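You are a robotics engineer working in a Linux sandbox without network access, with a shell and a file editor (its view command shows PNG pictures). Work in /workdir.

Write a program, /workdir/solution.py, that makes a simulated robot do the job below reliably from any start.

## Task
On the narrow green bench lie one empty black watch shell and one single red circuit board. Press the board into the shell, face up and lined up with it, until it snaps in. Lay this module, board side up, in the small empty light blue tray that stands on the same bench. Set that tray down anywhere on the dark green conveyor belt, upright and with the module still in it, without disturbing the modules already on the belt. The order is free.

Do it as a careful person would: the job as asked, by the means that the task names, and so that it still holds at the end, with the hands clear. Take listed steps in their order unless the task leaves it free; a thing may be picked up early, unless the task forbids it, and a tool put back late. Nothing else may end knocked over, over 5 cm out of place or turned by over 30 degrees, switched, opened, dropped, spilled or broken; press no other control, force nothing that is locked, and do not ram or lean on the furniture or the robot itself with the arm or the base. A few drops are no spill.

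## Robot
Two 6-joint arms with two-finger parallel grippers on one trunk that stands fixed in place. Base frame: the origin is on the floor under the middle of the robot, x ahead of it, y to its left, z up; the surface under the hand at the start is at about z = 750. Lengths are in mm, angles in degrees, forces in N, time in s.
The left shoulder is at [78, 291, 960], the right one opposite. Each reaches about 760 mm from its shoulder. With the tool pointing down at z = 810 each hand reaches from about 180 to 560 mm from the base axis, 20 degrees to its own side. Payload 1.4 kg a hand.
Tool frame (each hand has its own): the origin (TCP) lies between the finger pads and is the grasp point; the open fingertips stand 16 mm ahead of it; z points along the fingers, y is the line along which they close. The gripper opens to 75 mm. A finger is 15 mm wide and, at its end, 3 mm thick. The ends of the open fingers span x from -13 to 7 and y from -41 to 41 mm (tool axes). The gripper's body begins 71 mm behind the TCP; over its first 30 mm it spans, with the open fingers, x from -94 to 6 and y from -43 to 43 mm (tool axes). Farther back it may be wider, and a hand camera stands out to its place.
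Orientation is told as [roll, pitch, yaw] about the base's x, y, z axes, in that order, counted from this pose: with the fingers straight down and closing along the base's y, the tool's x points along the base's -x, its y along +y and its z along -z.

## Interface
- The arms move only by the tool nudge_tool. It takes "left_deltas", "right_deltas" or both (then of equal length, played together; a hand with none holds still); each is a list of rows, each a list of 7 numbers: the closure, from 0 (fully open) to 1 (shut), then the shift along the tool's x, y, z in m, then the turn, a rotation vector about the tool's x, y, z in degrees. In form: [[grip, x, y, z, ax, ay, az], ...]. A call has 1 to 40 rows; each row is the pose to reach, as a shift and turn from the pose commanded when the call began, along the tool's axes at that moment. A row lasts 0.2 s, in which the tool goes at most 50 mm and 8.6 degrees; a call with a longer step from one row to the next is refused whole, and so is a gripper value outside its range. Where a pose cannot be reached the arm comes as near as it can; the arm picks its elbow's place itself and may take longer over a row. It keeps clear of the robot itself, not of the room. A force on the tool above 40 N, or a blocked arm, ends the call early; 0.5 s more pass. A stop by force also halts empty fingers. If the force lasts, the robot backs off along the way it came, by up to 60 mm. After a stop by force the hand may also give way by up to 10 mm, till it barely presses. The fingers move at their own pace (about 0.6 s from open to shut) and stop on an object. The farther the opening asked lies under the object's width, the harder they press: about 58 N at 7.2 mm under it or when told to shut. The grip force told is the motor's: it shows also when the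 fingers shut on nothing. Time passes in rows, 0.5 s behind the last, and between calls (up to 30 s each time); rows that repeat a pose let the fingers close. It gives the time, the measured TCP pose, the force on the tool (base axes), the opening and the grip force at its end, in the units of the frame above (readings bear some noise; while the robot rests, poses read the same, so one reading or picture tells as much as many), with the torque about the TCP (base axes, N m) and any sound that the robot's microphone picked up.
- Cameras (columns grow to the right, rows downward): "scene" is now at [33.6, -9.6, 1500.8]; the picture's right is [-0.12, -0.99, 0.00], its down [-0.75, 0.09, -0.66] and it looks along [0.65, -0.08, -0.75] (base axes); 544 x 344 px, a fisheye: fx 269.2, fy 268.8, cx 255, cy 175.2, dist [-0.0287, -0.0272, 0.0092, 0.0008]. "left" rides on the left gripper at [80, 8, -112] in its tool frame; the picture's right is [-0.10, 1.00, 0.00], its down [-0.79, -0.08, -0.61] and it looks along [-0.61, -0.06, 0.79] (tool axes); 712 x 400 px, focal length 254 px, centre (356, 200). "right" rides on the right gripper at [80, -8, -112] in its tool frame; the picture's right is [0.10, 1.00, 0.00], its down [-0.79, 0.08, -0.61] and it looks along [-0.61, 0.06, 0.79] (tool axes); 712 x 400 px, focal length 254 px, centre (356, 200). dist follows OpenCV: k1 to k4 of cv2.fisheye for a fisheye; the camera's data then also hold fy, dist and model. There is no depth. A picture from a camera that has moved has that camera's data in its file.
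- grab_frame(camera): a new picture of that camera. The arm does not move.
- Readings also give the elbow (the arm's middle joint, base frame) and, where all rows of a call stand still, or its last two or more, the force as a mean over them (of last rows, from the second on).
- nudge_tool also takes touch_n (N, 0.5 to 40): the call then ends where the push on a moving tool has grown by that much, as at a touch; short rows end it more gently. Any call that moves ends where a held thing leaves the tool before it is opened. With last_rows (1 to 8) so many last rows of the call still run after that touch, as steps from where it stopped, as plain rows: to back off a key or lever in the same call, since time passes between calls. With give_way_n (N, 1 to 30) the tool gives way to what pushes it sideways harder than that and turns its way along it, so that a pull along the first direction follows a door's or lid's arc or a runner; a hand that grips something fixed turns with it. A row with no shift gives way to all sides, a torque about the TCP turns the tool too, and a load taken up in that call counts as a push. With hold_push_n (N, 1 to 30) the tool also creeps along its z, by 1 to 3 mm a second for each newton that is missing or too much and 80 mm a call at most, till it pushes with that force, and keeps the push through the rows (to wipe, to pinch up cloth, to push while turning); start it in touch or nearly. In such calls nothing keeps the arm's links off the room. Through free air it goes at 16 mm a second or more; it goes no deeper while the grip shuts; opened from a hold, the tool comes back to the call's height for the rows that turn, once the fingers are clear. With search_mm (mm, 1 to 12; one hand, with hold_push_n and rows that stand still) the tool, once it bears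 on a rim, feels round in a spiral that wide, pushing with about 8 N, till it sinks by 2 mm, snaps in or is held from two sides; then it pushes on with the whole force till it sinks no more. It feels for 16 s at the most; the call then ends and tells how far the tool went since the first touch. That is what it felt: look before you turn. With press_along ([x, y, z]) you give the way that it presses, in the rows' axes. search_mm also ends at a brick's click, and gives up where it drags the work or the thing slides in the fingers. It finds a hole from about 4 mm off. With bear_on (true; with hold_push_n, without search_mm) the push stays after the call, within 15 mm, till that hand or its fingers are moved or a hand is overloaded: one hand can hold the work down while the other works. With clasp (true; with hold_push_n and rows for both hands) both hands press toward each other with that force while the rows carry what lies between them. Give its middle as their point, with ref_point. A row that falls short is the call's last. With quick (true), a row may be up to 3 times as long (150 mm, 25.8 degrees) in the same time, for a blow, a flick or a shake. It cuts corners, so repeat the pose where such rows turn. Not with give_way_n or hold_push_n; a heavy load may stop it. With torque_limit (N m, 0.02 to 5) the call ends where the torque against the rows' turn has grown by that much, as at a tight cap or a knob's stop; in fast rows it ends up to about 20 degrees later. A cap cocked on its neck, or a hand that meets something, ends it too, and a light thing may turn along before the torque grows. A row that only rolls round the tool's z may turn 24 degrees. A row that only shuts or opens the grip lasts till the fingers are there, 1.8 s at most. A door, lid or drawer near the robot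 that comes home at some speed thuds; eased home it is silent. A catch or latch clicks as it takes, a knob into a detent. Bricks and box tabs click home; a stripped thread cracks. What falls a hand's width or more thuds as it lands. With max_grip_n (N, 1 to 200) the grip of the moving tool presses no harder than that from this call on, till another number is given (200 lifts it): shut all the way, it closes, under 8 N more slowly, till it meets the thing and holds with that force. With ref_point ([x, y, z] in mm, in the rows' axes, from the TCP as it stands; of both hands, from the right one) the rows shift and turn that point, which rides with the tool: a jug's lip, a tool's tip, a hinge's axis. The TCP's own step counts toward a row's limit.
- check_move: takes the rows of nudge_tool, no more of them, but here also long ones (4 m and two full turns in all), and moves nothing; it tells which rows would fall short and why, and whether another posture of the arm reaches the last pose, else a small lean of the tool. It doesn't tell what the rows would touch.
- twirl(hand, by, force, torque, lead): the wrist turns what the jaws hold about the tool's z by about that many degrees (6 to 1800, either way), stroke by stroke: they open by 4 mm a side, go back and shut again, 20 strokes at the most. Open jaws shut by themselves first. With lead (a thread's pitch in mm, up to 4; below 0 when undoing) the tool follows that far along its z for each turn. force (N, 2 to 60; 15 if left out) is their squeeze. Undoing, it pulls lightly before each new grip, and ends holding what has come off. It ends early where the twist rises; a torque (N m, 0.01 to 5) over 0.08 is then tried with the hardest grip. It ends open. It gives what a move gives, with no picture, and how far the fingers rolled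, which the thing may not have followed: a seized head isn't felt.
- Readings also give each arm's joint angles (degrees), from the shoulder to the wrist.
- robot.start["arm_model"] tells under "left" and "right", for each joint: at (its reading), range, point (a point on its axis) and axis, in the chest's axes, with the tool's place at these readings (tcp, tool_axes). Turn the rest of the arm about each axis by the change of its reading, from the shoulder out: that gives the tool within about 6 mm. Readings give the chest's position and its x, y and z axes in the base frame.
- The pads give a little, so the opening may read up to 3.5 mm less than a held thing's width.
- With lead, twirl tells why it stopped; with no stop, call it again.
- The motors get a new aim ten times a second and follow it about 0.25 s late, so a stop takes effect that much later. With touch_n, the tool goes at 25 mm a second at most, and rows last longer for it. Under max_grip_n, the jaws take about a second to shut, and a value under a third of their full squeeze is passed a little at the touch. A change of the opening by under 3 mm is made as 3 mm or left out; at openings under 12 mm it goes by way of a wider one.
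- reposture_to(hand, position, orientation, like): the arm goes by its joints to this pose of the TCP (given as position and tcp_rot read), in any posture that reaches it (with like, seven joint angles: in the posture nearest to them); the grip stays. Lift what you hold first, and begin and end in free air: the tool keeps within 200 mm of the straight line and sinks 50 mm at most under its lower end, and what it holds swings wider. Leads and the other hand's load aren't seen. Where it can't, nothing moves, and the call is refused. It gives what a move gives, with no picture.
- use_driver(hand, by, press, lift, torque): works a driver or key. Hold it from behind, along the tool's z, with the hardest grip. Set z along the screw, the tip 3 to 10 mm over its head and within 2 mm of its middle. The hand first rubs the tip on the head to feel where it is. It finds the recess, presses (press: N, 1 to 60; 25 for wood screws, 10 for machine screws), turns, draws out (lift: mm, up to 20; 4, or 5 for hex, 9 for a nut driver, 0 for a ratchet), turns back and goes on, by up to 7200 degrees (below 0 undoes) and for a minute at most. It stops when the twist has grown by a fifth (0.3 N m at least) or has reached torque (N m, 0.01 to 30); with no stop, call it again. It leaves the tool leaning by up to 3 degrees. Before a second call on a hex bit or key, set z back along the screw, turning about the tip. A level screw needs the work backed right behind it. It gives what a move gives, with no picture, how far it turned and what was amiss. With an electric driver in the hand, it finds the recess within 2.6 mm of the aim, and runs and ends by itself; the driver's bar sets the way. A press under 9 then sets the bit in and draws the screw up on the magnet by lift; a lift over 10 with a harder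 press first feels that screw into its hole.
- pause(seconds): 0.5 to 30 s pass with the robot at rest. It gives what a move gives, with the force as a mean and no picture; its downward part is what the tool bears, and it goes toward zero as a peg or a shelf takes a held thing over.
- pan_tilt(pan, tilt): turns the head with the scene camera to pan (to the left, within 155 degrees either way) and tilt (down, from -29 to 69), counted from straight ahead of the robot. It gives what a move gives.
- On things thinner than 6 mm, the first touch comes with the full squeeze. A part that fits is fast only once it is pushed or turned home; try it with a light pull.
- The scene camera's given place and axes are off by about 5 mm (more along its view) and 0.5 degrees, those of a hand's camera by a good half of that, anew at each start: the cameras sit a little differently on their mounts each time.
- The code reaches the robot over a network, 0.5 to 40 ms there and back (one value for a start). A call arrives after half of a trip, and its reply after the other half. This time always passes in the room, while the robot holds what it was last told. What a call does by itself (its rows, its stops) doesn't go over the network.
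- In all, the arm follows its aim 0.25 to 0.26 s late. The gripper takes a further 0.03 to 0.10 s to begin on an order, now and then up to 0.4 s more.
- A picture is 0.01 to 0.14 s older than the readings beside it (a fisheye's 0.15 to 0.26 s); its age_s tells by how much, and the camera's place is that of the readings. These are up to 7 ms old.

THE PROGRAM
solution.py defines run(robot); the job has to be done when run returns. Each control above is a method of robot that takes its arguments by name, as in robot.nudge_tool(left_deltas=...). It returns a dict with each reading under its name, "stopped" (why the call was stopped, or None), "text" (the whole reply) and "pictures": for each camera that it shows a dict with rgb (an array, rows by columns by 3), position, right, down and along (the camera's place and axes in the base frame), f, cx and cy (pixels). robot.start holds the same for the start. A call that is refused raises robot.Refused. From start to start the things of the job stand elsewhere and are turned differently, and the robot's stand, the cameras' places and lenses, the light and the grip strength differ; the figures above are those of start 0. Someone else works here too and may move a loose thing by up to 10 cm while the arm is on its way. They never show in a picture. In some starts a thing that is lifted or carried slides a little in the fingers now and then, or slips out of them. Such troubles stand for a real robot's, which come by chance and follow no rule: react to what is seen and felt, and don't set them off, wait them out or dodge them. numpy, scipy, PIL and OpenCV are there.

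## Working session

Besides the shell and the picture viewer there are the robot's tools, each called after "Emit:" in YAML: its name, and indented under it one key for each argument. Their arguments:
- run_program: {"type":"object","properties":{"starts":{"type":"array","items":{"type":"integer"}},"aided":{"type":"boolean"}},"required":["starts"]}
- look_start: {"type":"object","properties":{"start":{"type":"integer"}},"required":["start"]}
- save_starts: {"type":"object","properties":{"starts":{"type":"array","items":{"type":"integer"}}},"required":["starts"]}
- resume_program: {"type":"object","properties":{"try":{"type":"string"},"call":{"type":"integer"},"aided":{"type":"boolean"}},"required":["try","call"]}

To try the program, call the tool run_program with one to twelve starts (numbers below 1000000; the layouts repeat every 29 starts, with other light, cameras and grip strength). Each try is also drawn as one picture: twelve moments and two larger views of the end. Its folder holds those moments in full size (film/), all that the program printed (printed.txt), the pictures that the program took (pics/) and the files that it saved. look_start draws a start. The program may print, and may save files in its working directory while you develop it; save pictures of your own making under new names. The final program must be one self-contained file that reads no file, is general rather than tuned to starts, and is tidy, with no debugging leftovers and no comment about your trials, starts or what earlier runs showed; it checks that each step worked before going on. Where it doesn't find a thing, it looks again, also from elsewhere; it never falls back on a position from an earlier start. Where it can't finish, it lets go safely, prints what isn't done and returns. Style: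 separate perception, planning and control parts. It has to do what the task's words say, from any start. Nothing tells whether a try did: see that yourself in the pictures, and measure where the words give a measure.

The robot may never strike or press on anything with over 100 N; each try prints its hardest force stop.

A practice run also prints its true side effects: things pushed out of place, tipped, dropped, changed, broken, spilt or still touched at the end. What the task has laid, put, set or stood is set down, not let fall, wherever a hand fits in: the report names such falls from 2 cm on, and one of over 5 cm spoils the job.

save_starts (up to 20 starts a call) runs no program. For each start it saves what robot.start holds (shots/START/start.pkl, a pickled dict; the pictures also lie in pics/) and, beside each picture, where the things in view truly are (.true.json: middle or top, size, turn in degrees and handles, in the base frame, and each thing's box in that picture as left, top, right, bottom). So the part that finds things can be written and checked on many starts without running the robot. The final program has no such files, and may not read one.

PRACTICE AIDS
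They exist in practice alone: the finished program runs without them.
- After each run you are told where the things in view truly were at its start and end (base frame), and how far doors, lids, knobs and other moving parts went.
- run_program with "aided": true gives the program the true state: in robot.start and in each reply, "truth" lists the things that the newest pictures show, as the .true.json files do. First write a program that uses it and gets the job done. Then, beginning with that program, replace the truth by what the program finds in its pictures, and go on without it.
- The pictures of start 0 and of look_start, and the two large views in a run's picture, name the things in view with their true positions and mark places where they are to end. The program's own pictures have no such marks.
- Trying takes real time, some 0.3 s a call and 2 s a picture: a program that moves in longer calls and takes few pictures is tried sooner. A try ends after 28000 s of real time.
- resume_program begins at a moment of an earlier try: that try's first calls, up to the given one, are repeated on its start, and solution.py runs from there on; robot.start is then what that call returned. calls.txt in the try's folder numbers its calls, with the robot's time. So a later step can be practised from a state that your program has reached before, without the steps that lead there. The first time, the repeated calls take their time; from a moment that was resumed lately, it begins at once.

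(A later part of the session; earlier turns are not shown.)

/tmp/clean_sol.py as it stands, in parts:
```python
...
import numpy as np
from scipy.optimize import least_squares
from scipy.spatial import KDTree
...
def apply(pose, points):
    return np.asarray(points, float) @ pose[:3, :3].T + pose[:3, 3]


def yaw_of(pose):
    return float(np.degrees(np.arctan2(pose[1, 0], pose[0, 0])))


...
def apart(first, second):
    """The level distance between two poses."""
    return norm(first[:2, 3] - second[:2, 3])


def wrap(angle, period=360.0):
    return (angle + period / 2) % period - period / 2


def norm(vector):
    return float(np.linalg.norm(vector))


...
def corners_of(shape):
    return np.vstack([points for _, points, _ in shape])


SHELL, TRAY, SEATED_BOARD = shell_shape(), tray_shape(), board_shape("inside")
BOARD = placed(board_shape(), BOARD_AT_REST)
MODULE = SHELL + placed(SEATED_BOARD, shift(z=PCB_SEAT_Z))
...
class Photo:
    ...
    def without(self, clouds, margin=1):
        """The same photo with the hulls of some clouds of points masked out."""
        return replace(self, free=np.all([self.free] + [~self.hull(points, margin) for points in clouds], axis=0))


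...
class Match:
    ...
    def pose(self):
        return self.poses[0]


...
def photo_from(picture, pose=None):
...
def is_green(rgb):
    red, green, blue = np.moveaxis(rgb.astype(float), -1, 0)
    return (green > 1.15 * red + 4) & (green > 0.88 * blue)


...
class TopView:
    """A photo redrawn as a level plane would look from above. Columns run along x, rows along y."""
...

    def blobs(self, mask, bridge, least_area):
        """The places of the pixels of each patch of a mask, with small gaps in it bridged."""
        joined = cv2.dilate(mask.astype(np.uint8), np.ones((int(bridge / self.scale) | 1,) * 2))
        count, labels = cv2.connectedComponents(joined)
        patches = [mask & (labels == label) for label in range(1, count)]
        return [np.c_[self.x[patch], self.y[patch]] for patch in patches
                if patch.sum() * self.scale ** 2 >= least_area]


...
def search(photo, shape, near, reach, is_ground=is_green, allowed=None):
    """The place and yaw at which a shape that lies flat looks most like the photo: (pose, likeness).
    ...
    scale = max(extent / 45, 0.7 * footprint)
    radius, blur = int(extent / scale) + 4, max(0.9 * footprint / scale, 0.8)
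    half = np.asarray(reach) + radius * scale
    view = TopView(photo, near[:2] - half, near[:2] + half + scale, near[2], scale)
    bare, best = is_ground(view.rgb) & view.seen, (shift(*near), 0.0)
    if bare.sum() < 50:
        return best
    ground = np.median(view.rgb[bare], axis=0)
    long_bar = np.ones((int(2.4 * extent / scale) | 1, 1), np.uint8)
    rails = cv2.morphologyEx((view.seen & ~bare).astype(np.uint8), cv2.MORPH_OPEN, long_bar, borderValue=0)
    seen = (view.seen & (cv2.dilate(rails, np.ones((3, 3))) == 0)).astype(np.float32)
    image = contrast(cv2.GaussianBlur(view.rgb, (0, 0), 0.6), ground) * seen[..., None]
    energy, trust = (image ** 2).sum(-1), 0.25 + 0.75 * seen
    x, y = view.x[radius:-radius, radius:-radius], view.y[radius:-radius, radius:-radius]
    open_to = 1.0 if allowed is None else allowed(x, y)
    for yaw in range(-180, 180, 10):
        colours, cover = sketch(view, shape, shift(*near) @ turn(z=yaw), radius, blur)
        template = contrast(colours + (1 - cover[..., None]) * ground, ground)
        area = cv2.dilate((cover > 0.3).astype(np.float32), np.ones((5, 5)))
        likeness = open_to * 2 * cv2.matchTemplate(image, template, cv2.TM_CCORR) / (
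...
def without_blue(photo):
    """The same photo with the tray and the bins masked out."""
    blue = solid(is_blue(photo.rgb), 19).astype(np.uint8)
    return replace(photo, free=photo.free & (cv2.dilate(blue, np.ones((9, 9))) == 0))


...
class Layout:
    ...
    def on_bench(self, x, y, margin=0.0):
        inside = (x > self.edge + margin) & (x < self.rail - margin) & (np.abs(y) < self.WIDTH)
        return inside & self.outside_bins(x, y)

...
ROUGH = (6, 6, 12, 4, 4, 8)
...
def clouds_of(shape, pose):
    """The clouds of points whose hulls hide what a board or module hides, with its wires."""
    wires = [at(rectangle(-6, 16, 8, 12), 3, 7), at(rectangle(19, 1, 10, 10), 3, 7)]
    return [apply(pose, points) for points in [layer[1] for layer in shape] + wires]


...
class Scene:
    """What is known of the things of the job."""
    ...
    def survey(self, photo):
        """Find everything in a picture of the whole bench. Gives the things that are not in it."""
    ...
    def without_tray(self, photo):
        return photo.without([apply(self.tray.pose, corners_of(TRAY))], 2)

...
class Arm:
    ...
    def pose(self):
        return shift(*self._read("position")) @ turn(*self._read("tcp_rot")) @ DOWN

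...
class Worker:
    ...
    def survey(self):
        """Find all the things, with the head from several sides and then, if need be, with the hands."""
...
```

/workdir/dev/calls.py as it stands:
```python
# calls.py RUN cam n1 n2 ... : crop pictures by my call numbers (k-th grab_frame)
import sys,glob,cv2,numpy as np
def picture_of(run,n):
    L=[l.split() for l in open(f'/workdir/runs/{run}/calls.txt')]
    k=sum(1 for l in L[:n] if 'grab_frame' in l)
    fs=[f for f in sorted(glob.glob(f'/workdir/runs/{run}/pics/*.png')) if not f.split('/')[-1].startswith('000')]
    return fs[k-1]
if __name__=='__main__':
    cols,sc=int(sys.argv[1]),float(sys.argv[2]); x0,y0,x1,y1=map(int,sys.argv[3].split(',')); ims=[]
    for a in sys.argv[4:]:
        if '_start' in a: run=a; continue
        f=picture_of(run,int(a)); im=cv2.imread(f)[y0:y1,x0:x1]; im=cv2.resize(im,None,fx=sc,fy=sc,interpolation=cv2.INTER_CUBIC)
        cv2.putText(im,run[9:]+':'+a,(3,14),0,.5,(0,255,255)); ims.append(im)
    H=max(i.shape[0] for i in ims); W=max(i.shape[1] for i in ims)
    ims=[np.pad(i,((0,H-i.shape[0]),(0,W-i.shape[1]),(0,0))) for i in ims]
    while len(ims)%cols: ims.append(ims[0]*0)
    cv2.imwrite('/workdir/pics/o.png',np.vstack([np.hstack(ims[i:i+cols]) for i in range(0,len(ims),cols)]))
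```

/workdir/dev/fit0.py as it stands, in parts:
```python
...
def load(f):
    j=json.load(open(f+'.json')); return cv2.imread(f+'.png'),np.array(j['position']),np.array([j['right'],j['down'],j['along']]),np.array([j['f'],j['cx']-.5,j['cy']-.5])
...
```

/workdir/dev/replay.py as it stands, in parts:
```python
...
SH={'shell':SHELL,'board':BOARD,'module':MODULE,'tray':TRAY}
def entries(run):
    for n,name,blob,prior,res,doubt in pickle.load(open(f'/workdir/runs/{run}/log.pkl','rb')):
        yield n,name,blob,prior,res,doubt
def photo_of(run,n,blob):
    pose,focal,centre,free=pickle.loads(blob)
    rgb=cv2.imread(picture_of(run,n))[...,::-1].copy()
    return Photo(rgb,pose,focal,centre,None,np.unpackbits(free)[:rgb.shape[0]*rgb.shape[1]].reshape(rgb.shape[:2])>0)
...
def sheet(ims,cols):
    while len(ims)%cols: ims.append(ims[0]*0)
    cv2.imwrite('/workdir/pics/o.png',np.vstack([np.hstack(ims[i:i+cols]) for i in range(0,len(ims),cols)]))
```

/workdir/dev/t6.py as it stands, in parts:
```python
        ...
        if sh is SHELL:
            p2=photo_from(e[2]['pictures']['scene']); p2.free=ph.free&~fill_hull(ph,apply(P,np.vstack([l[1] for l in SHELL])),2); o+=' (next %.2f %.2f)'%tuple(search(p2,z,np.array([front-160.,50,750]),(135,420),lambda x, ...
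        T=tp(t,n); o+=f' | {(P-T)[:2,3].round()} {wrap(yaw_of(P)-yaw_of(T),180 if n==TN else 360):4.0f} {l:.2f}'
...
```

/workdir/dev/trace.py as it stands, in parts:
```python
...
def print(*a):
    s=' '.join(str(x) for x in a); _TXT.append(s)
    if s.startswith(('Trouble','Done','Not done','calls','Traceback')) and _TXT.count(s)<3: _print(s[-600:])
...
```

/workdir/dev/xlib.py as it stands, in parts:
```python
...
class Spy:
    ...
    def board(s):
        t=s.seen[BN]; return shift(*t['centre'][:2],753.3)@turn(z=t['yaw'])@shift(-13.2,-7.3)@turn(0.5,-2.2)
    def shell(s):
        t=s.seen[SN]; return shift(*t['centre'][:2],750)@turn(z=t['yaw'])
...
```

Emit:
run_program:
  starts: [220,249,223,224,225,226,227,228]

```text
start 220: the program ran to its end; ended at 170 s after 147 calls; force stops 0; side effects: none; picture: runs/031_start220/film.png
truly, at the start (base frame, mm): wet-glued watch module middle [296.0, -30.0, 755.0], turned -2.0 degrees; small light blue tray top [344.0, 224.0, 754.0], turned 16.0 degrees; small light blue tray middle [344.0, 224.0, 774.0], turned 16.0 degrees; green conveyor belt middle [716.0, 0.0, 711.0], turned 90.0 degrees; wet-glued red circuit board middle [412.0, -127.0, 754.0], turned 90.0 degrees; red circuit board middle [324.0, -386.0, 792.0], turned 118.0 degrees; red circuit board middle [285.0, -389.0, 786.0], turned 68.0 degrees; red circuit board middle [293.0, -378.0, 779.0], turned 26.0 degrees; red circuit board middle [279.0, -404.0, 794.0], turned -158.0 degrees; red circuit board middle [360.0, -397.0, 786.0], turned 84.0 degrees; red circuit board middle [382.0, -396.0, 782.0], turned 158.0 degrees; red circuit board middle [305.0, -420.0, 789.0], turned 23.0 degrees; fitted red circuit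 board middle [619.0, 223.0, 752.0], turned -94.0 degrees; red circuit board middle [302.0, -412.0, 783.0], turned -45.0 degrees; red circuit board middle [303.0, -426.0, 786.0], turned -60.0 degrees; red circuit board middle [399.0, -413.0, 801.0], turned 38.0 degrees
truly, at the end (base frame, mm): wet-glued watch module middle [637.0, 30.0, 755.0], turned 76.0 degrees; small light blue tray top [635.0, 64.0, 750.0], turned 91.0 degrees; small light blue tray middle [635.0, 64.0, 770.0], turned 91.0 degrees; green conveyor belt middle [716.0, 0.0, 711.0], turned 90.0 degrees; red circuit board middle [284.0, -493.0, 796.0], turned 111.0 degrees; red circuit board middle [269.0, -519.0, 781.0], turned -176.0 degrees; red circuit board middle [279.0, -404.0, 794.0], turned -158.0 degrees; red circuit board middle [299.0, -483.0, 786.0], turned 137.0 degrees; red circuit board middle [276.0, -520.0, 776.0], turned -163.0 degrees; red circuit board middle [298.0, -479.0, 780.0], turned 11.0 degrees; red circuit board middle [303.0, -426.0, 786.0], turned -60.0 degrees; red circuit board middle [285.0, -389.0, 786.0], turned 68.0 degrees; red circuit board middle [305.0, -420.0, 789.0], turned 23.0 degrees; red circuit board middle [302.0, -412.0, 783.0], turned -45.0 degrees; red circuit board middle [301.0, -436.0, 775.0], turned -57.0 degrees; red circuit board middle [313.0, -522.0, 788.0], turned -104.0 degrees
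Done: the tray stands on the belt with the module in it.
calls 147 t 170.4 cpu 31

start 249: the program ran to its end; ended at 227 s after 193 calls; force stops 0; side effects: none; picture: runs/031_start249/film.png
truly, at the start (base frame, mm): wet-glued watch module middle [296.0, -30.0, 755.0], turned -2.0 degrees; small light blue tray top [344.0, 224.0, 754.0], turned 16.0 degrees; small light blue tray middle [344.0, 224.0, 774.0], turned 16.0 degrees; green conveyor belt middle [715.0, 0.0, 711.0], turned 90.0 degrees; wet-glued red circuit board middle [413.0, -127.0, 754.0], turned 90.0 degrees; red circuit board middle [285.0, -389.0, 786.0], turned 68.0 degrees; red circuit board middle [324.0, -386.0, 792.0], turned 118.0 degrees; red circuit board middle [293.0, -378.0, 779.0], turned 26.0 degrees; red circuit board middle [279.0, -404.0, 794.0], turned -158.0 degrees; red circuit board middle [360.0, -397.0, 786.0], turned 84.0 degrees; red circuit board middle [305.0, -420.0, 789.0], turned 23.0 degrees; red circuit board middle [382.0, -396.0, 782.0], turned 158.0 degrees; red circuit board middle [302.0, -412.0, 783.0], turned -45.0 degrees; red circuit board middle [303.0, -426.0, 786.0], turned -60.0 degrees; black charger block middle [661.0, 154.0, 1164.0], turned 90.0 degrees; black charging puck middle [661.0, 160.0, 1180.0], turned 82.0 degrees
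truly, at the end (base frame, mm): wet-glued watch module middle [623.0, 80.0, 755.0], turned -100.0 degrees; small light blue tray top [634.0, 65.0, 750.0], turned 82.0 degrees; small light blue tray middle [634.0, 65.0, 770.0], turned 82.0 degrees; green conveyor belt middle [715.0, 0.0, 711.0], turned 90.0 degrees; red circuit board middle [284.0, -493.0, 796.0], turned 111.0 degrees; red circuit board middle [269.0, -519.0, 781.0], turned -176.0 degrees; red circuit board middle [279.0, -404.0, 794.0], turned -158.0 degrees; red circuit board middle [299.0, -483.0, 786.0], turned 137.0 degrees; red circuit board middle [276.0, -520.0, 776.0], turned -163.0 degrees; red circuit board middle [299.0, -479.0, 780.0], turned 11.0 degrees; red circuit board middle [303.0, -426.0, 786.0], turned -60.0 degrees; red circuit board middle [285.0, -389.0, 786.0], turned 68.0 degrees; red circuit board middle [305.0, -420.0, 789.0], turned 23.0 degrees; red circuit board middle [302.0, -412.0, 783.0], turned -45.0 degrees; red circuit board middle [301.0, -435.0, 775.0], turned -57.0 degrees; red circuit board middle [313.0, -521.0, 788.0], turned -104.0 degrees
Trouble: stopped in row 14 (left hand): the held thing left the tool; the commanded pose is now the measured one
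Done: the tray stands on the belt with the module in it.
calls 193 t 226.6 cpu 42

start 223: the program ran to its end; ended at 239 s after 198 calls; force stops 0; side effects: none; picture: runs/031_start223/film.png
truly, at the start (base frame, mm): wet-glued watch module middle [278.0, -5.0, 755.0], turned -144.0 degrees; small light blue tray top [336.0, 157.0, 754.0], turned 104.0 degrees; small light blue tray middle [336.0, 157.0, 774.0], turned 104.0 degrees; green conveyor belt middle [665.0, 0.0, 711.0], turned 90.0 degrees; wet-glued red circuit board middle [363.0, -127.0, 754.0], turned 90.0 degrees; black charger block middle [611.0, 154.0, 1164.0], turned 90.0 degrees; black charging puck middle [611.0, 160.0, 1180.0], turned 82.0 degrees; red circuit board middle [274.0, -386.0, 792.0], turned 118.0 degrees; red circuit board middle [235.0, -389.0, 786.0], turned 68.0 degrees; red circuit board middle [243.0, -378.0, 779.0], turned 26.0 degrees; fitted red circuit board middle [569.0, 223.0, 752.0], turned -94.0 degrees; red circuit board middle [310.0, -397.0, 786.0], turned 84.0 degrees; black watch module middle [578.0, 237.0, 751.0], turned -94.0 degrees; red circuit board middle [332.0, -396.0, 782.0], turned 158.0 degrees; red circuit board middle [229.0, -404.0, 794.0], turned -158.0 degrees; red circuit board middle [255.0, -420.0, 789.0], turned 23.0 degrees
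truly, at the end (base frame, mm): wet-glued watch module middle [616.0, 51.0, 755.0], turned -132.0 degrees; small light blue tray top [603.0, 26.0, 750.0], turned 49.0 degrees; small light blue tray middle [603.0, 26.0, 770.0], turned 49.0 degrees; green conveyor belt middle [665.0, 0.0, 711.0], turned 90.0 degrees; red circuit board middle [234.0, -493.0, 796.0], turned 111.0 degrees; red circuit board middle [229.0, -404.0, 794.0], turned -158.0 degrees; red circuit board middle [249.0, -483.0, 786.0], turned 137.0 degrees; red circuit board middle [219.0, -519.0, 781.0], turned -176.0 degrees; red circuit board middle [253.0, -426.0, 786.0], turned -60.0 degrees; red circuit board middle [249.0, -479.0, 780.0], turned 11.0 degrees; red circuit board middle [226.0, -520.0, 776.0], turned -163.0 degrees; red circuit board middle [255.0, -420.0, 789.0], turned 23.0 degrees; red circuit board middle [252.0, -412.0, 783.0], turned -45.0 degrees; red circuit board middle [263.0, -521.0, 788.0], turned -104.0 degrees; red circuit board middle [251.0, -435.0, 775.0], turned -57.0 degrees; red circuit board middle [235.0, -389.0, 786.0], turned 68.0 degrees
Done: the tray stands on the belt with the module in it.
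calls 198 t 238.6 cpu 37

start 224: the program ran to its end; ended at 230 s after 206 calls; force stops 0; side effects: none; picture: runs/031_start224/film.png
truly, at the start (base frame, mm): wet-glued watch module middle [283.0, -88.0, 755.0], turned -173.0 degrees; small light blue tray top [346.0, 104.0, 754.0], turned -76.0 degrees; small light blue tray middle [346.0, 104.0, 774.0], turned -76.0 degrees; green conveyor belt middle [716.0, -50.0, 711.0], turned 90.0 degrees; wet-glued red circuit board middle [412.0, -177.0, 754.0], turned 90.0 degrees; red circuit board middle [324.0, -436.0, 792.0], turned 118.0 degrees; red circuit board middle [285.0, -439.0, 786.0], turned 68.0 degrees; red circuit board middle [293.0, -428.0, 779.0], turned 26.0 degrees; red circuit board middle [279.0, -454.0, 794.0], turned -158.0 degrees; red circuit board middle [360.0, -447.0, 786.0], turned 84.0 degrees; red circuit board middle [382.0, -446.0, 782.0], turned 158.0 degrees; fitted red circuit board middle [619.0, 173.0, 752.0], turned -94.0 degrees; red circuit board middle [305.0, -470.0, 789.0], turned 23.0 degrees; red circuit board middle [302.0, -462.0, 783.0], turned -45.0 degrees; red circuit board middle [303.0, -476.0, 786.0], turned -60.0 degrees; black watch module middle [628.0, 186.0, 751.0], turned -94.0 degrees
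truly, at the end (base frame, mm): wet-glued watch module middle [591.0, -66.0, 755.0], turned -92.0 degrees; small light blue tray top [599.0, -98.0, 750.0], turned -90.0 degrees; small light blue tray middle [599.0, -98.0, 770.0], turned -90.0 degrees; green conveyor belt middle [716.0, -50.0, 711.0], turned 90.0 degrees; red circuit board middle [279.0, -454.0, 794.0], turned -158.0 degrees; red circuit board middle [285.0, -439.0, 786.0], turned 68.0 degrees; red circuit board middle [303.0, -476.0, 786.0], turned -60.0 degrees; red circuit board middle [305.0, -470.0, 789.0], turned 23.0 degrees; red circuit board middle [302.0, -462.0, 783.0], turned -45.0 degrees; red circuit board middle [293.0, -428.0, 779.0], turned 26.0 degrees; red circuit board middle [284.0, -543.0, 796.0], turned 111.0 degrees; red circuit board middle [324.0, -436.0, 792.0], turned 118.0 degrees; red circuit board middle [301.0, -486.0, 775.0], turned -57.0 degrees; red circuit board middle [299.0, -533.0, 786.0], turned 137.0 degrees; red circuit board middle [269.0, -569.0, 781.0], turned -176.0 degrees; red circuit board middle [298.0, -529.0, 780.0], turned 11.0 degrees
Done: the tray stands on the belt with the module in it.
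calls 206 t 230.3 cpu 35

start 225: the program ran to its end; ended at 292 s after 232 calls; force stops 0; side effects: none; picture: runs/031_start225/film.png
truly, at the start (base frame, mm): wet-glued watch module middle [291.0, 53.0, 755.0], turned 108.0 degrees; small light blue tray top [373.0, 301.0, 754.0], turned 78.0 degrees; small light blue tray middle [373.0, 301.0, 774.0], turned 78.0 degrees; green conveyor belt middle [715.0, 50.0, 711.0], turned 90.0 degrees; wet-glued red circuit board middle [413.0, -77.0, 754.0], turned 90.0 degrees; red circuit board middle [285.0, -339.0, 786.0], turned 68.0 degrees; red circuit board middle [324.0, -336.0, 792.0], turned 118.0 degrees; red circuit board middle [293.0, -328.0, 779.0], turned 26.0 degrees; red circuit board middle [279.0, -354.0, 794.0], turned -158.0 degrees; black charger block middle [661.0, 204.0, 1164.0], turned 90.0 degrees; red circuit board middle [360.0, -347.0, 786.0], turned 84.0 degrees; black charging puck middle [661.0, 210.0, 1180.0], turned 82.0 degrees; red circuit board middle [382.0, -346.0, 782.0], turned 158.0 degrees; red circuit board middle [305.0, -370.0, 789.0], turned 23.0 degrees; red circuit board middle [302.0, -362.0, 783.0], turned -45.0 degrees; red circuit board middle [303.0, -376.0, 786.0], turned -60.0 degrees
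truly, at the end (base frame, mm): wet-glued watch module middle [625.0, 152.0, 755.0], turned -87.0 degrees; small light blue tray top [634.0, 128.0, 750.0], turned 93.0 degrees; small light blue tray middle [634.0, 128.0, 770.0], turned 93.0 degrees; green conveyor belt middle [715.0, 50.0, 711.0], turned 90.0 degrees; red circuit board middle [284.0, -443.0, 796.0], turned 111.0 degrees; red circuit board middle [269.0, -469.0, 781.0], turned -176.0 degrees; red circuit board middle [276.0, -470.0, 776.0], turned -163.0 degrees; red circuit board middle [299.0, -433.0, 786.0], turned 137.0 degrees; red circuit board middle [313.0, -471.0, 788.0], turned -104.0 degrees; red circuit board middle [286.0, -477.0, 779.0], turned -76.0 degrees; red circuit board middle [299.0, -429.0, 780.0], turned 11.0 degrees; red circuit board middle [312.0, -477.0, 786.0], turned -23.0 degrees; red circuit board middle [279.0, -354.0, 794.0], turned -158.0 degrees; red circuit board middle [303.0, -376.0, 786.0], turned -60.0 degrees; red circuit board middle [301.0, -385.0, 775.0], turned -57.0 degrees; red circuit board middle [305.0, -370.0, 789.0], turned 23.0 degrees
Trouble: the shell is not under the hand
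Done: the tray stands on the belt with the module in it.
calls 232 t 292.3 cpu 44

start 226: the program ran to its end; ended at 206 s after 195 calls; force stops 0; side effects: none; picture: runs/031_start226/film.png
truly, at the start (base frame, mm): wet-glued watch module middle [459.0, -64.0, 755.0], turned 174.0 degrees; small light blue tray top [341.0, 37.0, 754.0], turned 83.0 degrees; small light blue tray middle [341.0, 37.0, 774.0], turned 83.0 degrees; green conveyor belt middle [716.0, 0.0, 711.0], turned 90.0 degrees; wet-glued red circuit board middle [412.0, -127.0, 754.0], turned 90.0 degrees; red circuit board middle [324.0, -386.0, 792.0], turned 118.0 degrees; red circuit board middle [293.0, -378.0, 779.0], turned 26.0 degrees; red circuit board middle [382.0, -396.0, 782.0], turned 158.0 degrees; red circuit board middle [360.0, -397.0, 786.0], turned 84.0 degrees; red circuit board middle [285.0, -389.0, 786.0], turned 68.0 degrees; red circuit board middle [399.0, -413.0, 801.0], turned 38.0 degrees; red circuit board middle [279.0, -404.0, 794.0], turned -158.0 degrees; red circuit board middle [387.0, -418.0, 785.0], turned -24.0 degrees; red circuit board middle [305.0, -420.0, 789.0], turned 23.0 degrees; red circuit board middle [442.0, -410.0, 782.0], turned 144.0 degrees; red circuit board middle [303.0, -426.0, 786.0], turned -60.0 degrees
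truly, at the end (base frame, mm): wet-glued watch module middle [646.0, 43.0, 755.0], turned 54.0 degrees; small light blue tray top [653.0, 63.0, 750.0], turned 53.0 degrees; small light blue tray middle [653.0, 63.0, 770.0], turned 53.0 degrees; green conveyor belt middle [716.0, 0.0, 711.0], turned 90.0 degrees; red circuit board middle [284.0, -493.0, 796.0], turned 111.0 degrees; red circuit board middle [279.0, -404.0, 794.0], turned -158.0 degrees; red circuit board middle [269.0, -519.0, 781.0], turned -176.0 degrees; red circuit board middle [299.0, -483.0, 786.0], turned 137.0 degrees; red circuit board middle [285.0, -389.0, 786.0], turned 68.0 degrees; red circuit board middle [303.0, -426.0, 786.0], turned -60.0 degrees; red circuit board middle [305.0, -420.0, 789.0], turned 23.0 degrees; red circuit board middle [298.0, -479.0, 780.0], turned 11.0 degrees; red circuit board middle [302.0, -412.0, 783.0], turned -45.0 degrees; red circuit board middle [301.0, -436.0, 775.0], turned -57.0 degrees; red circuit board middle [313.0, -522.0, 788.0], turned -104.0 degrees; red circuit board middle [293.0, -378.0, 779.0], turned 26.0 degrees
Done: the tray stands on the belt with the module in it.
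calls 195 t 206.2 cpu 35

start 227: the program ran to its end; ended at 209 s after 190 calls; force stops 0; side effects: none; picture: runs/031_start227/film.png
truly, at the start (base frame, mm): wet-glued watch module middle [385.0, -45.0, 755.0], turned 17.0 degrees; small light blue tray top [431.0, 156.0, 754.0], turned -91.0 degrees; small light blue tray middle [431.0, 156.0, 774.0], turned -91.0 degrees; green conveyor belt middle [716.0, 0.0, 711.0], turned 90.0 degrees; wet-glued red circuit board middle [412.0, -127.0, 754.0], turned 90.0 degrees; red circuit board middle [324.0, -386.0, 792.0], turned 118.0 degrees; red circuit board middle [285.0, -389.0, 786.0], turned 68.0 degrees; red circuit board middle [293.0, -378.0, 779.0], turned 26.0 degrees; red circuit board middle [279.0, -404.0, 794.0], turned -158.0 degrees; fitted red circuit board middle [619.0, 223.0, 752.0], turned -94.0 degrees; red circuit board middle [360.0, -397.0, 786.0], turned 84.0 degrees; red circuit board middle [382.0, -396.0, 782.0], turned 158.0 degrees; red circuit board middle [305.0, -420.0, 789.0], turned 23.0 degrees; red circuit board middle [302.0, -412.0, 783.0], turned -45.0 degrees; red circuit board middle [303.0, -426.0, 786.0], turned -60.0 degrees; black watch module middle [628.0, 236.0, 751.0], turned -94.0 degrees
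truly, at the end (base frame, mm): wet-glued watch module middle [622.0, 87.0, 755.0], turned -99.0 degrees; small light blue tray top [627.0, 63.0, 750.0], turned -97.0 degrees; small light blue tray middle [627.0, 63.0, 770.0], turned -97.0 degrees; green conveyor belt middle [716.0, 0.0, 711.0], turned 90.0 degrees; red circuit board middle [284.0, -493.0, 796.0], turned 111.0 degrees; red circuit board middle [269.0, -519.0, 781.0], turned -176.0 degrees; red circuit board middle [279.0, -404.0, 794.0], turned -158.0 degrees; red circuit board middle [299.0, -483.0, 786.0], turned 137.0 degrees; red circuit board middle [276.0, -520.0, 776.0], turned -163.0 degrees; red circuit board middle [298.0, -479.0, 780.0], turned 11.0 degrees; red circuit board middle [303.0, -426.0, 786.0], turned -60.0 degrees; red circuit board middle [285.0, -389.0, 786.0], turned 68.0 degrees; red circuit board middle [305.0, -420.0, 789.0], turned 23.0 degrees; red circuit board middle [302.0, -412.0, 783.0], turned -45.0 degrees; red circuit board middle [313.0, -522.0, 788.0], turned -104.0 degrees; red circuit board middle [285.0, -527.0, 779.0], turned -76.0 degrees
Done: the tray stands on the belt with the module in it.
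calls 190 t 209.1 cpu 35

start 228: the program ran to its end; ended at 173 s after 151 calls; force stops 0; side effects: none; picture: runs/031_start228/film.png
truly, at the start (base frame, mm): wet-glued watch module middle [324.0, -103.0, 755.0], turned -73.0 degrees; small light blue tray top [386.0, 74.0, 754.0], turned -154.0 degrees; small light blue tray middle [386.0, 74.0, 774.0], turned -154.0 degrees; green conveyor belt middle [716.0, 0.0, 711.0], turned 90.0 degrees; wet-glued red circuit board middle [412.0, -127.0, 754.0], turned 90.0 degrees; red circuit board middle [285.0, -389.0, 786.0], turned 68.0 degrees; red circuit board middle [324.0, -386.0, 792.0], turned 118.0 degrees; red circuit board middle [293.0, -378.0, 779.0], turned 26.0 degrees; red circuit board middle [279.0, -404.0, 794.0], turned -158.0 degrees; red circuit board middle [360.0, -397.0, 786.0], turned 84.0 degrees; red circuit board middle [305.0, -420.0, 789.0], turned 23.0 degrees; red circuit board middle [302.0, -412.0, 783.0], turned -45.0 degrees; red circuit board middle [382.0, -396.0, 782.0], turned 158.0 degrees; red circuit board middle [303.0, -426.0, 786.0], turned -60.0 degrees; fitted red circuit board middle [619.0, 223.0, 752.0], turned -94.0 degrees; red circuit board middle [399.0, -413.0, 801.0], turned 38.0 degrees
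truly, at the end (base frame, mm): wet-glued watch module middle [614.0, 68.0, 755.0], turned -87.0 degrees; small light blue tray top [625.0, 62.0, 750.0], turned -100.0 degrees; small light blue tray middle [625.0, 62.0, 770.0], turned -100.0 degrees; green conveyor belt middle [716.0, 0.0, 711.0], turned 90.0 degrees; red circuit board middle [284.0, -493.0, 796.0], turned 111.0 degrees; red circuit board middle [279.0, -404.0, 794.0], turned -158.0 degrees; red circuit board middle [269.0, -519.0, 781.0], turned -176.0 degrees; red circuit board middle [299.0, -483.0, 786.0], turned 137.0 degrees; red circuit board middle [276.0, -520.0, 776.0], turned -163.0 degrees; red circuit board middle [303.0, -426.0, 786.0], turned -60.0 degrees; red circuit board middle [285.0, -389.0, 786.0], turned 68.0 degrees; red circuit board middle [298.0, -479.0, 780.0], turned 11.0 degrees; red circuit board middle [305.0, -420.0, 789.0], turned 23.0 degrees; red circuit board middle [302.0, -412.0, 783.0], turned -45.0 degrees; red circuit board middle [301.0, -436.0, 775.0], turned -57.0 degrees; red circuit board middle [313.0, -522.0, 788.0], turned -104.0 degrees
Done: the tray stands on the belt with the module in it.
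calls 151 t 173.2 cpu 28
```

```bash
cd /workdir; grep -n "leant\|!!" runs/031*/trace.txt | grep -v "\['heard: snap'\]" | cut -c1-220; grep -c "heard: snap" runs/031*/trace.txt | tr '\n' ' '; echo; grep -v '^#' /tmp/o4.txt /tmp/o5.txt; tail -qn1 /tmp/o4.txt /tmp/o5.txt; grep "^>>\|Trouble\|!!" runs/031_start249/trace.txt | cut -c1-130 | tail -22; grep "^>>\|Trouble\|!!" runs/030_start212/trace.txt | cut -c1-110 | head -24
```

```text
runs/031_start249/trace.txt:70:   !! 127 nudge_tool ['stopped in row 14 (left hand): the held thing left the tool; the commanded pose is now the measured one']
runs/031_start220/trace.txt:1 runs/031_start223/trace.txt:1 runs/031_start224/trace.txt:1 runs/031_start225/trace.txt:1 runs/031_start226/trace.txt:1 runs/031_start227/trace.txt:1 runs/031_start228/trace.txt:1 runs/031_start249/trace.txt:1 
# 19 162 0 497
# 20 168 0 504
>> 6 t8 pick board right  
>> 28 t34 insert 
>> 33 t41 lower_into  
>> 51 t55 press 
   !! 71 nudge_tool ['heard: snap']
>> 73 t78 carry module right (335.8,-30.0,750.0 t0.0,0.0 y90.0) c0.32 
>> 73 t78 pick module right  
>> 90 t99 set_down  
>> 102 t110 lay_in_tray left (368.6,237.2,754.0 t0.0,0.0 y-160.0) c0.26 
>> 102 t110 pick module left  
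   !! 127 nudge_tool ['stopped in row 14 (left hand): the held thing left the tool; the commanded pose is now the measured one']
Trouble: stopped in row 14 (left hand): the held thing left the tool; the commanded pose is now the measured one
>> 127 t145 recover  
>> 130 t148 survey 
>> 133 t154 lay_in_tray left (364.7,237.2,754.0 t0.0,0.0 y-160.0) c1.54 
>> 133 t154 pick module left  
>> 153 t178 set_down  
>> 161 t186 survey 
>> 164 t191 carry tray left (641.2,60.0,746.0 t0.0,0.0 y-100.0) c0.38 
>> 164 t191 pick tray left  
>> 180 t210 set_down  
>> 189 t218 survey 
>> 0 t0 survey 
>> 6 t8 carry shell right (333.2,-60.0,750.0 t0.0,0.0 y30.0) c0.28 
>> 6 t8 pick shell right  
>> 31 t38 set_down  
>> 44 t50 pick board right  
>> 58 t64 insert 
Trouble: the shell is not under the hand
>> 61 t68 recover  
>> 64 t74 set_down  
>> 77 t86 survey 
>> 81 t95 pick board right  
>> 96 t114 insert 
Trouble: the shell is not under the hand
>> 99 t119 recover  
>> 102 t126 set_down  
>> 115 t138 survey 
>> 119 t146 carry shell right (333.2,-90.0,750.0 t0.0,0.0 y30.0) c0.27 
>> 119 t146 pick shell right  
>> 137 t168 set_down  
>> 149 t179 pick board right  
>> 163 t192 insert 
Trouble: the shell is not under the hand
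>> 166 t197 recover  
>> 169 t203 set_down  
```

```bash
cd /workdir && grep "search.*shell\|Trouble\|set_down\|carry" runs/030_start212/trace.txt | grep -v "754.0 t" | cut -c1-100 | head -32; sed -n 66,84p runs/031_start249/trace.txt | cut -c1-120; python3 dev/calls.py 3 0.6 0,0,712,400 030_start212 61 99 166
```

```text
    search 6 head shell (410.8,-80.9,750.0 t0.0,0.0 y-130.0) l0.91
>> 6 t8 carry shell right (333.2,-60.0,750.0 t0.0,0.0 y30.0) c0.28 
    search 17 hand shell (398.7,-85.0,750.0 t0.0,0.0 y-120.0) l0.90
>> 31 t38 set_down  
    search 47 head shell (336.5,-56.7,750.0 t0.0,0.0 y30.0) l0.91
    search 61 hand shell (327.5,-62.2,750.0 t0.0,0.0 y30.0) l0.51
Trouble: the shell is not under the hand
>> 64 t74 set_down  
    search 81 head shell (335.8,-57.4,750.0 t0.0,0.0 y30.0) l0.93
    search 99 hand shell (329.4,-63.8,750.0 t0.0,0.0 y-150.0) l0.55
Trouble: the shell is not under the hand
>> 102 t126 set_down  
    search 119 head shell (335.8,-57.4,750.0 t0.0,0.0 y30.0) l0.93
>> 119 t146 carry shell right (333.2,-90.0,750.0 t0.0,0.0 y30.0) c0.27 
    search 124 hand shell (331.0,-65.4,750.0 t0.0,0.0 y30.0) l0.90
>> 137 t168 set_down  
    search 166 hand shell (325.5,-97.9,750.0 t0.0,0.0 y20.0) l0.39
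Trouble: the shell is not under the hand
>> 169 t203 set_down  
    search 186 head shell (333.7,-89.5,750.0 t0.0,0.0 y30.0) l0.93
    search 190 head shell (334.5,-88.7,750.0 t0.0,0.0 y30.0) l0.94
    search 204 hand shell (330.5,-96.7,750.0 t0.0,0.0 y30.0) l0.91
>> 310 t349 set_down  
>> 325 t369 carry tray right (648.2,-120.0,746.0 t0.0,0.0 y-180.0) c0.40 
>> 341 t392 set_down  
    fit 120 module (342.2,-22.0,755.1 t3.1,-4.7 y88.6) moved [-0.1 -0.2  1.  -0.  -0.3 -0.3]
    fit 122 module (341.8,-22.3,755.1 t3.1,-4.7 y88.6) moved [-0.2  0.4  0.  -0.  -0.  -0. ]
    shut 123 16.2
    fit 125 module (340.3,-17.8,774.7 t1.9,-6.4 y90.1) moved [ 2.4  0.4  3.  -1.5 -1.3  1.6]
   !! 127 nudge_tool ['stopped in row 14 (left hand): the held thing left the tool; the commanded pose is now the measur
Trouble: stopped in row 14 (left hand): the held thing left the tool; the commanded pose is now the measured one
>> 127 t145 recover  
    not holding 0.0
>> 130 t148 survey 
    search 133 head tray (347.2,242.5,750.0 t0.0,0.0 y-160.0) l0.95
    search 133 head tray (355.7,227.9,750.0 t0.0,0.0 y-160.0) l0.95
    search 133 head module (359.1,119.6,750.0 t0.0,0.0 y160.0) l0.94
    search 133 head module (388.1,255.9,754.0 t0.0,0.0 y-170.0) l0.22
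    route left (333.7,223.9,792.9 t1.9,1.2 y-151.8) 10 e10
    route right (317.3,28.3,788.9 t1.5,-1.7 y-51.8) 8 e6
>> 133 t154 lay_in_tray left (364.7,237.2,754.0 t0.0,0.0 y-160.0) c1.54 
>> 133 t154 pick module left  
    search 137 hand module (343.3,120.9,750.0 t0.0,0.0 y160.0) l0.90
    fit 137 module (344.5,121.6,748.8 t2.8,-1.9 y163.1) moved [-1.  -1.  -1.2 -1.  -3.3  3.1]
```

View /workdir/pics/o.png

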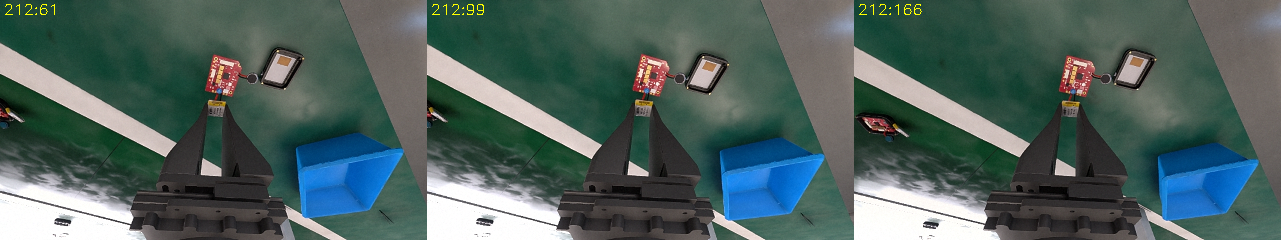

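```bash
cd /workdir/dev && export OMP_NUM_THREADS=1 && cat > t31.py <<'EOF'
from replay import *
run='030_start212'; ims=[]
for n,name,blob,prior,res,doubt in entries(run):
    if n in (61,99,166) and name=='board':
        ph=without_blue(photo_of(run,n,blob).without(clouds_of(BOARD,res),0))
        near=np.array([333,-60 if n<150 else -90,750.])
        P,l=search(ph,SHELL,near,45); print(n,P[:3,3],yaw_of(P),l)
        points=corners_of(SHELL); extent=np.linalg.norm(points[:,:2],axis=1).max()+1.5*points[:,2].max()
        fp=norm(near-ph.pose[:3,3])/ph.focal[0]; scale=max(extent/45,.7*fp); radius=int(extent/scale)+4; half=45+radius*scale
        v=TopView(ph,near[:2]-half,near[:2]+half+scale,750,scale); bare=is_green(v.rgb)&v.seen
        bar=np.ones((int(2.4*extent/scale)|1,1),np.uint8)
        rails=cv2.morphologyEx((v.seen&~bare).astype(np.uint8),cv2.MORPH_OPEN,bar,borderValue=0)
        a=v.rgb[...,::-1].astype(np.uint8); b=a.copy(); b[~v.seen]=(255,0,255); b[v.seen&~bare]=(0,255,255); b[rails>0]=(0,0,255)
        ims+=[cv2.resize(x,(213,213)) for x in (a,b)]; print(np.median(v.rgb[bare],0),v.rgb[v.seen&~bare][::900])
sheet(ims,6)
EOF
python3 t31.py | tr '\n' ' ' | cut -c1-1200
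```

```text
61 [327.36 -62.43 750.  ] 29.999999999999996 0.4822326600551605 [63. 89. 76.] [[ 82.  98.  87.]  [104. 114. 103.]  [108. 114. 102.]  [ 89.  81.  77.]  [ 55.  49.  48.]  [200. 183. 184.]  [190. 177. 175.]  [104. 106.  97.]  [ 91. 106.  96.]  [ 89. 106.  93.]  [103. 115. 102.]  [ 92. 106.  93.]  [ 88. 105.  92.]] 99 [328.96 -63.23 750.  ] -150.0 0.5171346664428711 [66. 93. 80.] [[ 87. 104.  91.]  [107. 116. 105.]  [ 90. 107.  95.]  [114. 105. 102.]  [ 35.  41.  35.]  [203. 190. 190.]  [115. 110. 105.]  [103. 115. 101.]  [116. 106. 104.]  [116. 124. 113.]  [121. 129. 116.]  [119. 112. 106.]  [111. 123. 111.]  [119. 110. 105.]] 166 [325.75 -98.05 750.  ] 19.999999999999996 0.38444697856903076 [64. 88. 76.] [[ 54.  66.  57.]  [ 87. 104.  91.]  [ 66.  76.  68.]  [108.  99.  97.]  [160. 113.  72.]  [183. 171. 171.]  [ 16.  13.   9.]  [ 85. 101.  89.]  [113. 118. 107.]  [ 89. 104.  92.]  [ 93. 107.  95.]  [106. 117. 104.]  [109. 119. 108.]  [111. 120. 108.]] 
```

View /workdir/pics/o.png

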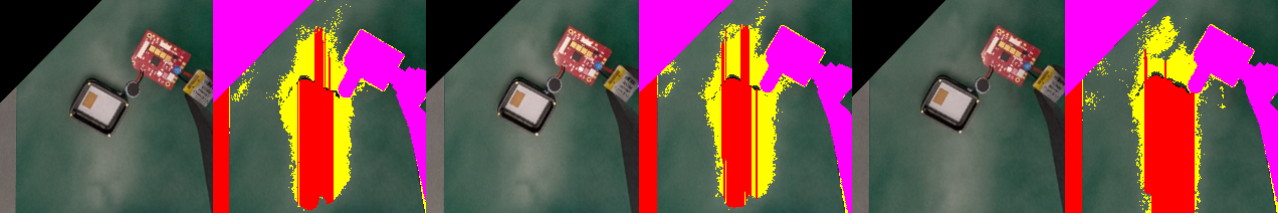

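```bash
cd /workdir && export OMP_NUM_THREADS=1 && pkill -f t30.py; grep -v '^#' /tmp/o4.txt /tmp/o5.txt; tail -qn1 /tmp/o4.txt /tmp/o5.txt; cp src/d_search.py dev/d_search_old.py && cat > /tmp/e.py <<'EOF'
import os
os.chdir('/workdir')
def S(f,a,b):
    s=open(f).read(); assert s.count(a)==1,(f,a,s.count(a)); open(f,'w').write(s.replace(a,b))
S('src/d_search.py','''    long_bar = np.ones((int(2.4 * extent / scale) | 1, 1), np.uint8)
    rails = cv2.morphologyEx((view.seen & ~bare).astype(np.uint8), cv2.MORPH_OPEN, long_bar, borderValue=0)
    seen = (view.seen & (cv2.dilate(rails, np.ones((3, 3))) == 0)).astype(np.float32)
''','''    seen = (view.seen & ~view.strips(view.seen & ~bare, 2.4 * extent)).astype(np.float32)
''')
S('src/d_search.py','''    def blobs(self, mask, bridge, least_area):
''','''    def strips(self, mask, length):
        """What of a mask runs along y for some length in one colour, as a rail or a streak of glare does."""
        rows = int(length / self.scale) | 1
        long = cv2.morphologyEx(mask.astype(np.uint8), cv2.MORPH_OPEN, np.ones((rows, 1)), borderValue=0)
        even = np.abs(self.rgb - median_filter(self.rgb, (rows, 1, 1))).max(-1) < 30
        return cv2.dilate(long * even, np.ones((3, 3))) > 0

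    def blobs(self, mask, bridge, least_area):
''')
S('src/a_common.py','''from scipy.optimize''','''from scipy.ndimage import median_filter
from scipy.optimize''')
EOF
python3 /tmp/e.py && cd dev && cat > t32.py <<'EOF'
from replay import *
import clean_sol,time
G=dict(vars(clean_sol)); exec(open('d_search_old.py').read(),G); old=G['search']
exec(open('t31.py').read().split('        points=')[0].replace('from replay import *',''))
R={}
for run in sorted(glob.glob('/workdir/runs/03[01]_*'))+sorted(glob.glob('/workdir/runs/029_*')):
    run=run.split('/')[-1]
    for n,name,blob,prior,res,doubt in entries(run):
        if doubt==ROUGH and name!='tray':
            ph=photo_of(run,n,blob); near=prior[:3,3]+[5,-5,0]; g=is_green if near[2]<752 else is_blue
            t0=time.time(); a=old(ph,SH[name],near,45,g); t1=time.time(); b=search(ph,SH[name],near,45,g); t2=time.time()
            R.setdefault(name,[]).append((a[1],b[1],t1-t0,t2-t1))
            if b[1]<0.75 or abs(a[1]-b[1])>0.04 or apart(a[0],b[0])>3 or abs(wrap(yaw_of(a[0])-yaw_of(b[0])))>11: print(run,n,name,'%.2f %.2f'%(a[1],b[1]),round(apart(a[0],b[0])),round(wrap(yaw_of(a[0])-yaw_of(b[0]))),flush=True)
for k,v in R.items(): v=np.array(v); print(k,len(v),v.min(0),v.mean(0))
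EOF
cat > t33.py <<'EOF'
from replay import *
import clean_sol,json,time
G=dict(vars(clean_sol)); exec(open('d_search_old.py').read(),G); old=G['search']; new=search
def pic(p):
    j=json.load(open(p[:-4]+'.json')); j['rgb']=cv2.imread(p)[...,::-1].copy(); return j
R=[]
for run in sorted(glob.glob('/workdir/runs/03[01]_*'))+sorted(glob.glob('/workdir/runs/029_*')):
    ph=photo_from(pic(sorted(glob.glob(run+'/pics/*scene.png'))[1])); row=[]
    sc=Scene(); miss=sc.survey(ph); L=sc.layout
    if miss: print(run,'missing',[m.name for m in miss]); continue
    mid=np.array([(L.edge+L.rail)/2,0,750]); al=lambda x,y:L.on_bench(x,y,-30)&(x>L.edge)
    p0=sc.without_tray(ph); nb=p0.without([apply(sc.board.pose,corners_of(BOARD))],2); ns=nb.without([apply(sc.shell.pose,corners_of(SHELL))],2)
    for f in (old,new):
        t=time.time()
        row+=[f(p0,BOARD,sc.board.pose[:3,3],30)[1],f(nb,SHELL,sc.shell.pose[:3,3],30)[1],f(ph,TRAY,sc.tray.pose[:3,3],30)[1],f(ns,SHELL,mid,(160,520),allowed=al)[1],f(ns,BOARD,mid,(160,520),allowed=al)[1],time.time()-t]
    R.append(row)
R=np.array(R); print(len(R)); print(R.min(0)); print(R.max(0))
EOF
(timeout 560 python3 t33.py > /tmp/o33.txt 2>&1 &); sleep 3; timeout 550 python3 t32.py; sleep 1; while pgrep -f t33.py >/dev/null; do sleep 3; done; cat /tmp/o33.txt
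```

```text
# 21 180 0 563
# 21 180 0 547
61 [328.16 -62.43 750.  ] 29.999999999999996 0.8434268236160278
99 [328.96 -63.23 750.  ] 29.999999999999996 0.82563316822052
166 [327.36 -95.64 750.  ] 29.999999999999996 0.8459669947624207
030_start213 80 shell 0.64 0.64 0 0
030_start215 83 shell 0.74 0.74 0 0
030_start216 32 shell 0.64 0.64 0 0
030_start220 31 shell 0.73 0.73 0 0
030_start222 17 shell 0.70 0.79 0 0
030_start233 69 shell 0.73 0.73 0 0
031_start220 31 shell 0.72 0.72 0 0
031_start224 17 shell 0.69 0.88 0 0
031_start224 61 shell 0.69 0.69 0 0
031_start225 53 board 0.60 0.89 0 0
029_start200 30 shell 0.72 0.72 0 0
029_start204 74 shell 0.69 0.69 0 0
029_start205 30 shell 0.75 0.75 0 0
029_start208 71 shell 0.80 0.84 0 0
029_start209 62 shell 0.71 0.73 0 0
shell 54 [0.64 0.64 0.24 0.36] [0.82 0.83 0.27 0.39]
board 37 [0.6  0.88 0.28 0.34] [0.9  0.91 0.3  0.37]
module 71 [0.85 0.85 0.3  0.37] [0.92 0.92 0.34 0.41]
32
[0.92 0.85 0.9  0.47 0.55 1.39 0.92 0.85 0.93 0.47 0.58 1.83]
[0.97 0.93 0.97 0.66 0.66 1.66 0.97 0.93 0.97 0.66 0.79 2.12]
```

```bash
cd /workdir/dev && export OMP_NUM_THREADS=1 && cat > t34.py <<'EOF'
from replay import *
import json
def pic(p):
    j=json.load(open(p[:-4]+'.json')); j['rgb']=cv2.imread(p)[...,::-1].copy(); return j
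ims=[]
for run in sorted(glob.glob('/workdir/runs/03[01]_*'))+sorted(glob.glob('/workdir/runs/029_*')):
    ph=photo_from(pic(sorted(glob.glob(run+'/pics/*scene.png'))[1]))
    sc=Scene(); miss=sc.survey(ph); L=sc.layout
    mid=np.array([(L.edge+L.rail)/2,0,750]); al=lambda x,y:L.on_bench(x,y,-30)&(x>L.edge)
    p0=sc.without_tray(ph); ns=p0.without([apply(sc.board.pose,corners_of(BOARD)),apply(sc.shell.pose,corners_of(SHELL))],2)
    P,l=search(ns,BOARD,mid,(160,520),allowed=al); Q,m=search(ns,MODULE,mid,(160,520),allowed=al)
    if max(l,m)>0.66:
        print(run[-12:],P[:2,3],round(yaw_of(P)),'%.2f'%l,Q[:2,3],'%.2f'%m,L.edge,L.rail)
        if len(ims)<4 and l>0.66:
            v=TopView(ph,P[:2,3]-80,P[:2,3]+80,750,0.75); ims.append(v.rgb[:213,:213,::-1].astype(np.uint8))
for run,k in (('030_start213',80),('030_start216',32)):
    for n,name,blob,prior,res,doubt in entries(run):
        if n==k and name=='shell' and doubt==ROUGH:
            v=TopView(photo_of(run,n,blob),prior[:2,3]-80,prior[:2,3]+80,750,0.75); a=v.rgb[:213,:213,::-1].astype(np.uint8); a[~v.seen[:213,:213]]//=2; ims.append(a)
sheet(ims,6)
EOF
python3 t34.py
```

```text
030_start212 [530.74 231.77] -10 0.70 [530.74 231.77] 0.67 271.25 506.25
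030_start213 [520.52 284.29] -10 0.67 [520.52 284.29] 0.66 258.75 493.75
030_start214 [524.87 270.95] 0 0.66 [524.87 270.95] 0.67 263.75 496.25
030_start215 [474.83 281.56] 0 0.70 [474.83 281.56] 0.71 208.75 446.25
030_start218 [529.98 288.51] 0 0.67 [529.98 288.51] 0.67 268.75 503.75
030_start221 [472.21 225.1 ] 0 0.71 [470.13 225.1 ] 0.71 218.75 446.25
030_start222 [528.47 333.39] 0 0.69 [528.47 333.39] 0.67 263.75 498.75
030_start233 [516.26 282.16] 0 0.68 [514.13 282.16] 0.67 258.75 493.75
031_start223 [455.2  254.21] 70 0.79 [455.2  254.21] 0.77 206.25 436.25
031_start224 [513.37 227.98] -10 0.72 [513.37 227.98] 0.72 258.75 488.75
031_start225 [528.58 325.96] 10 0.67 [528.58 330.24] 0.68 273.75 503.75
031_start228 [532.17 299.34] -10 0.67 [525.75 280.09] 0.66 268.75 503.75
029_start200 [524.89 290.19] 0 0.67 [524.89 290.19] 0.65 263.75 496.25
029_start204 [530.76 276.79] 0 0.70 [532.9  278.93] 0.68 268.75 508.75
029_start206 [512.58 224.85] -10 0.72 [512.58 224.85] 0.71 256.25 486.25
029_start210 [467.25 124.39] -10 0.70 [469.33 122.31] 0.69 213.75 446.25
029_start211 [523.56 282.1 ] -10 0.70 [519.28 284.24] 0.69 268.75 503.75
```

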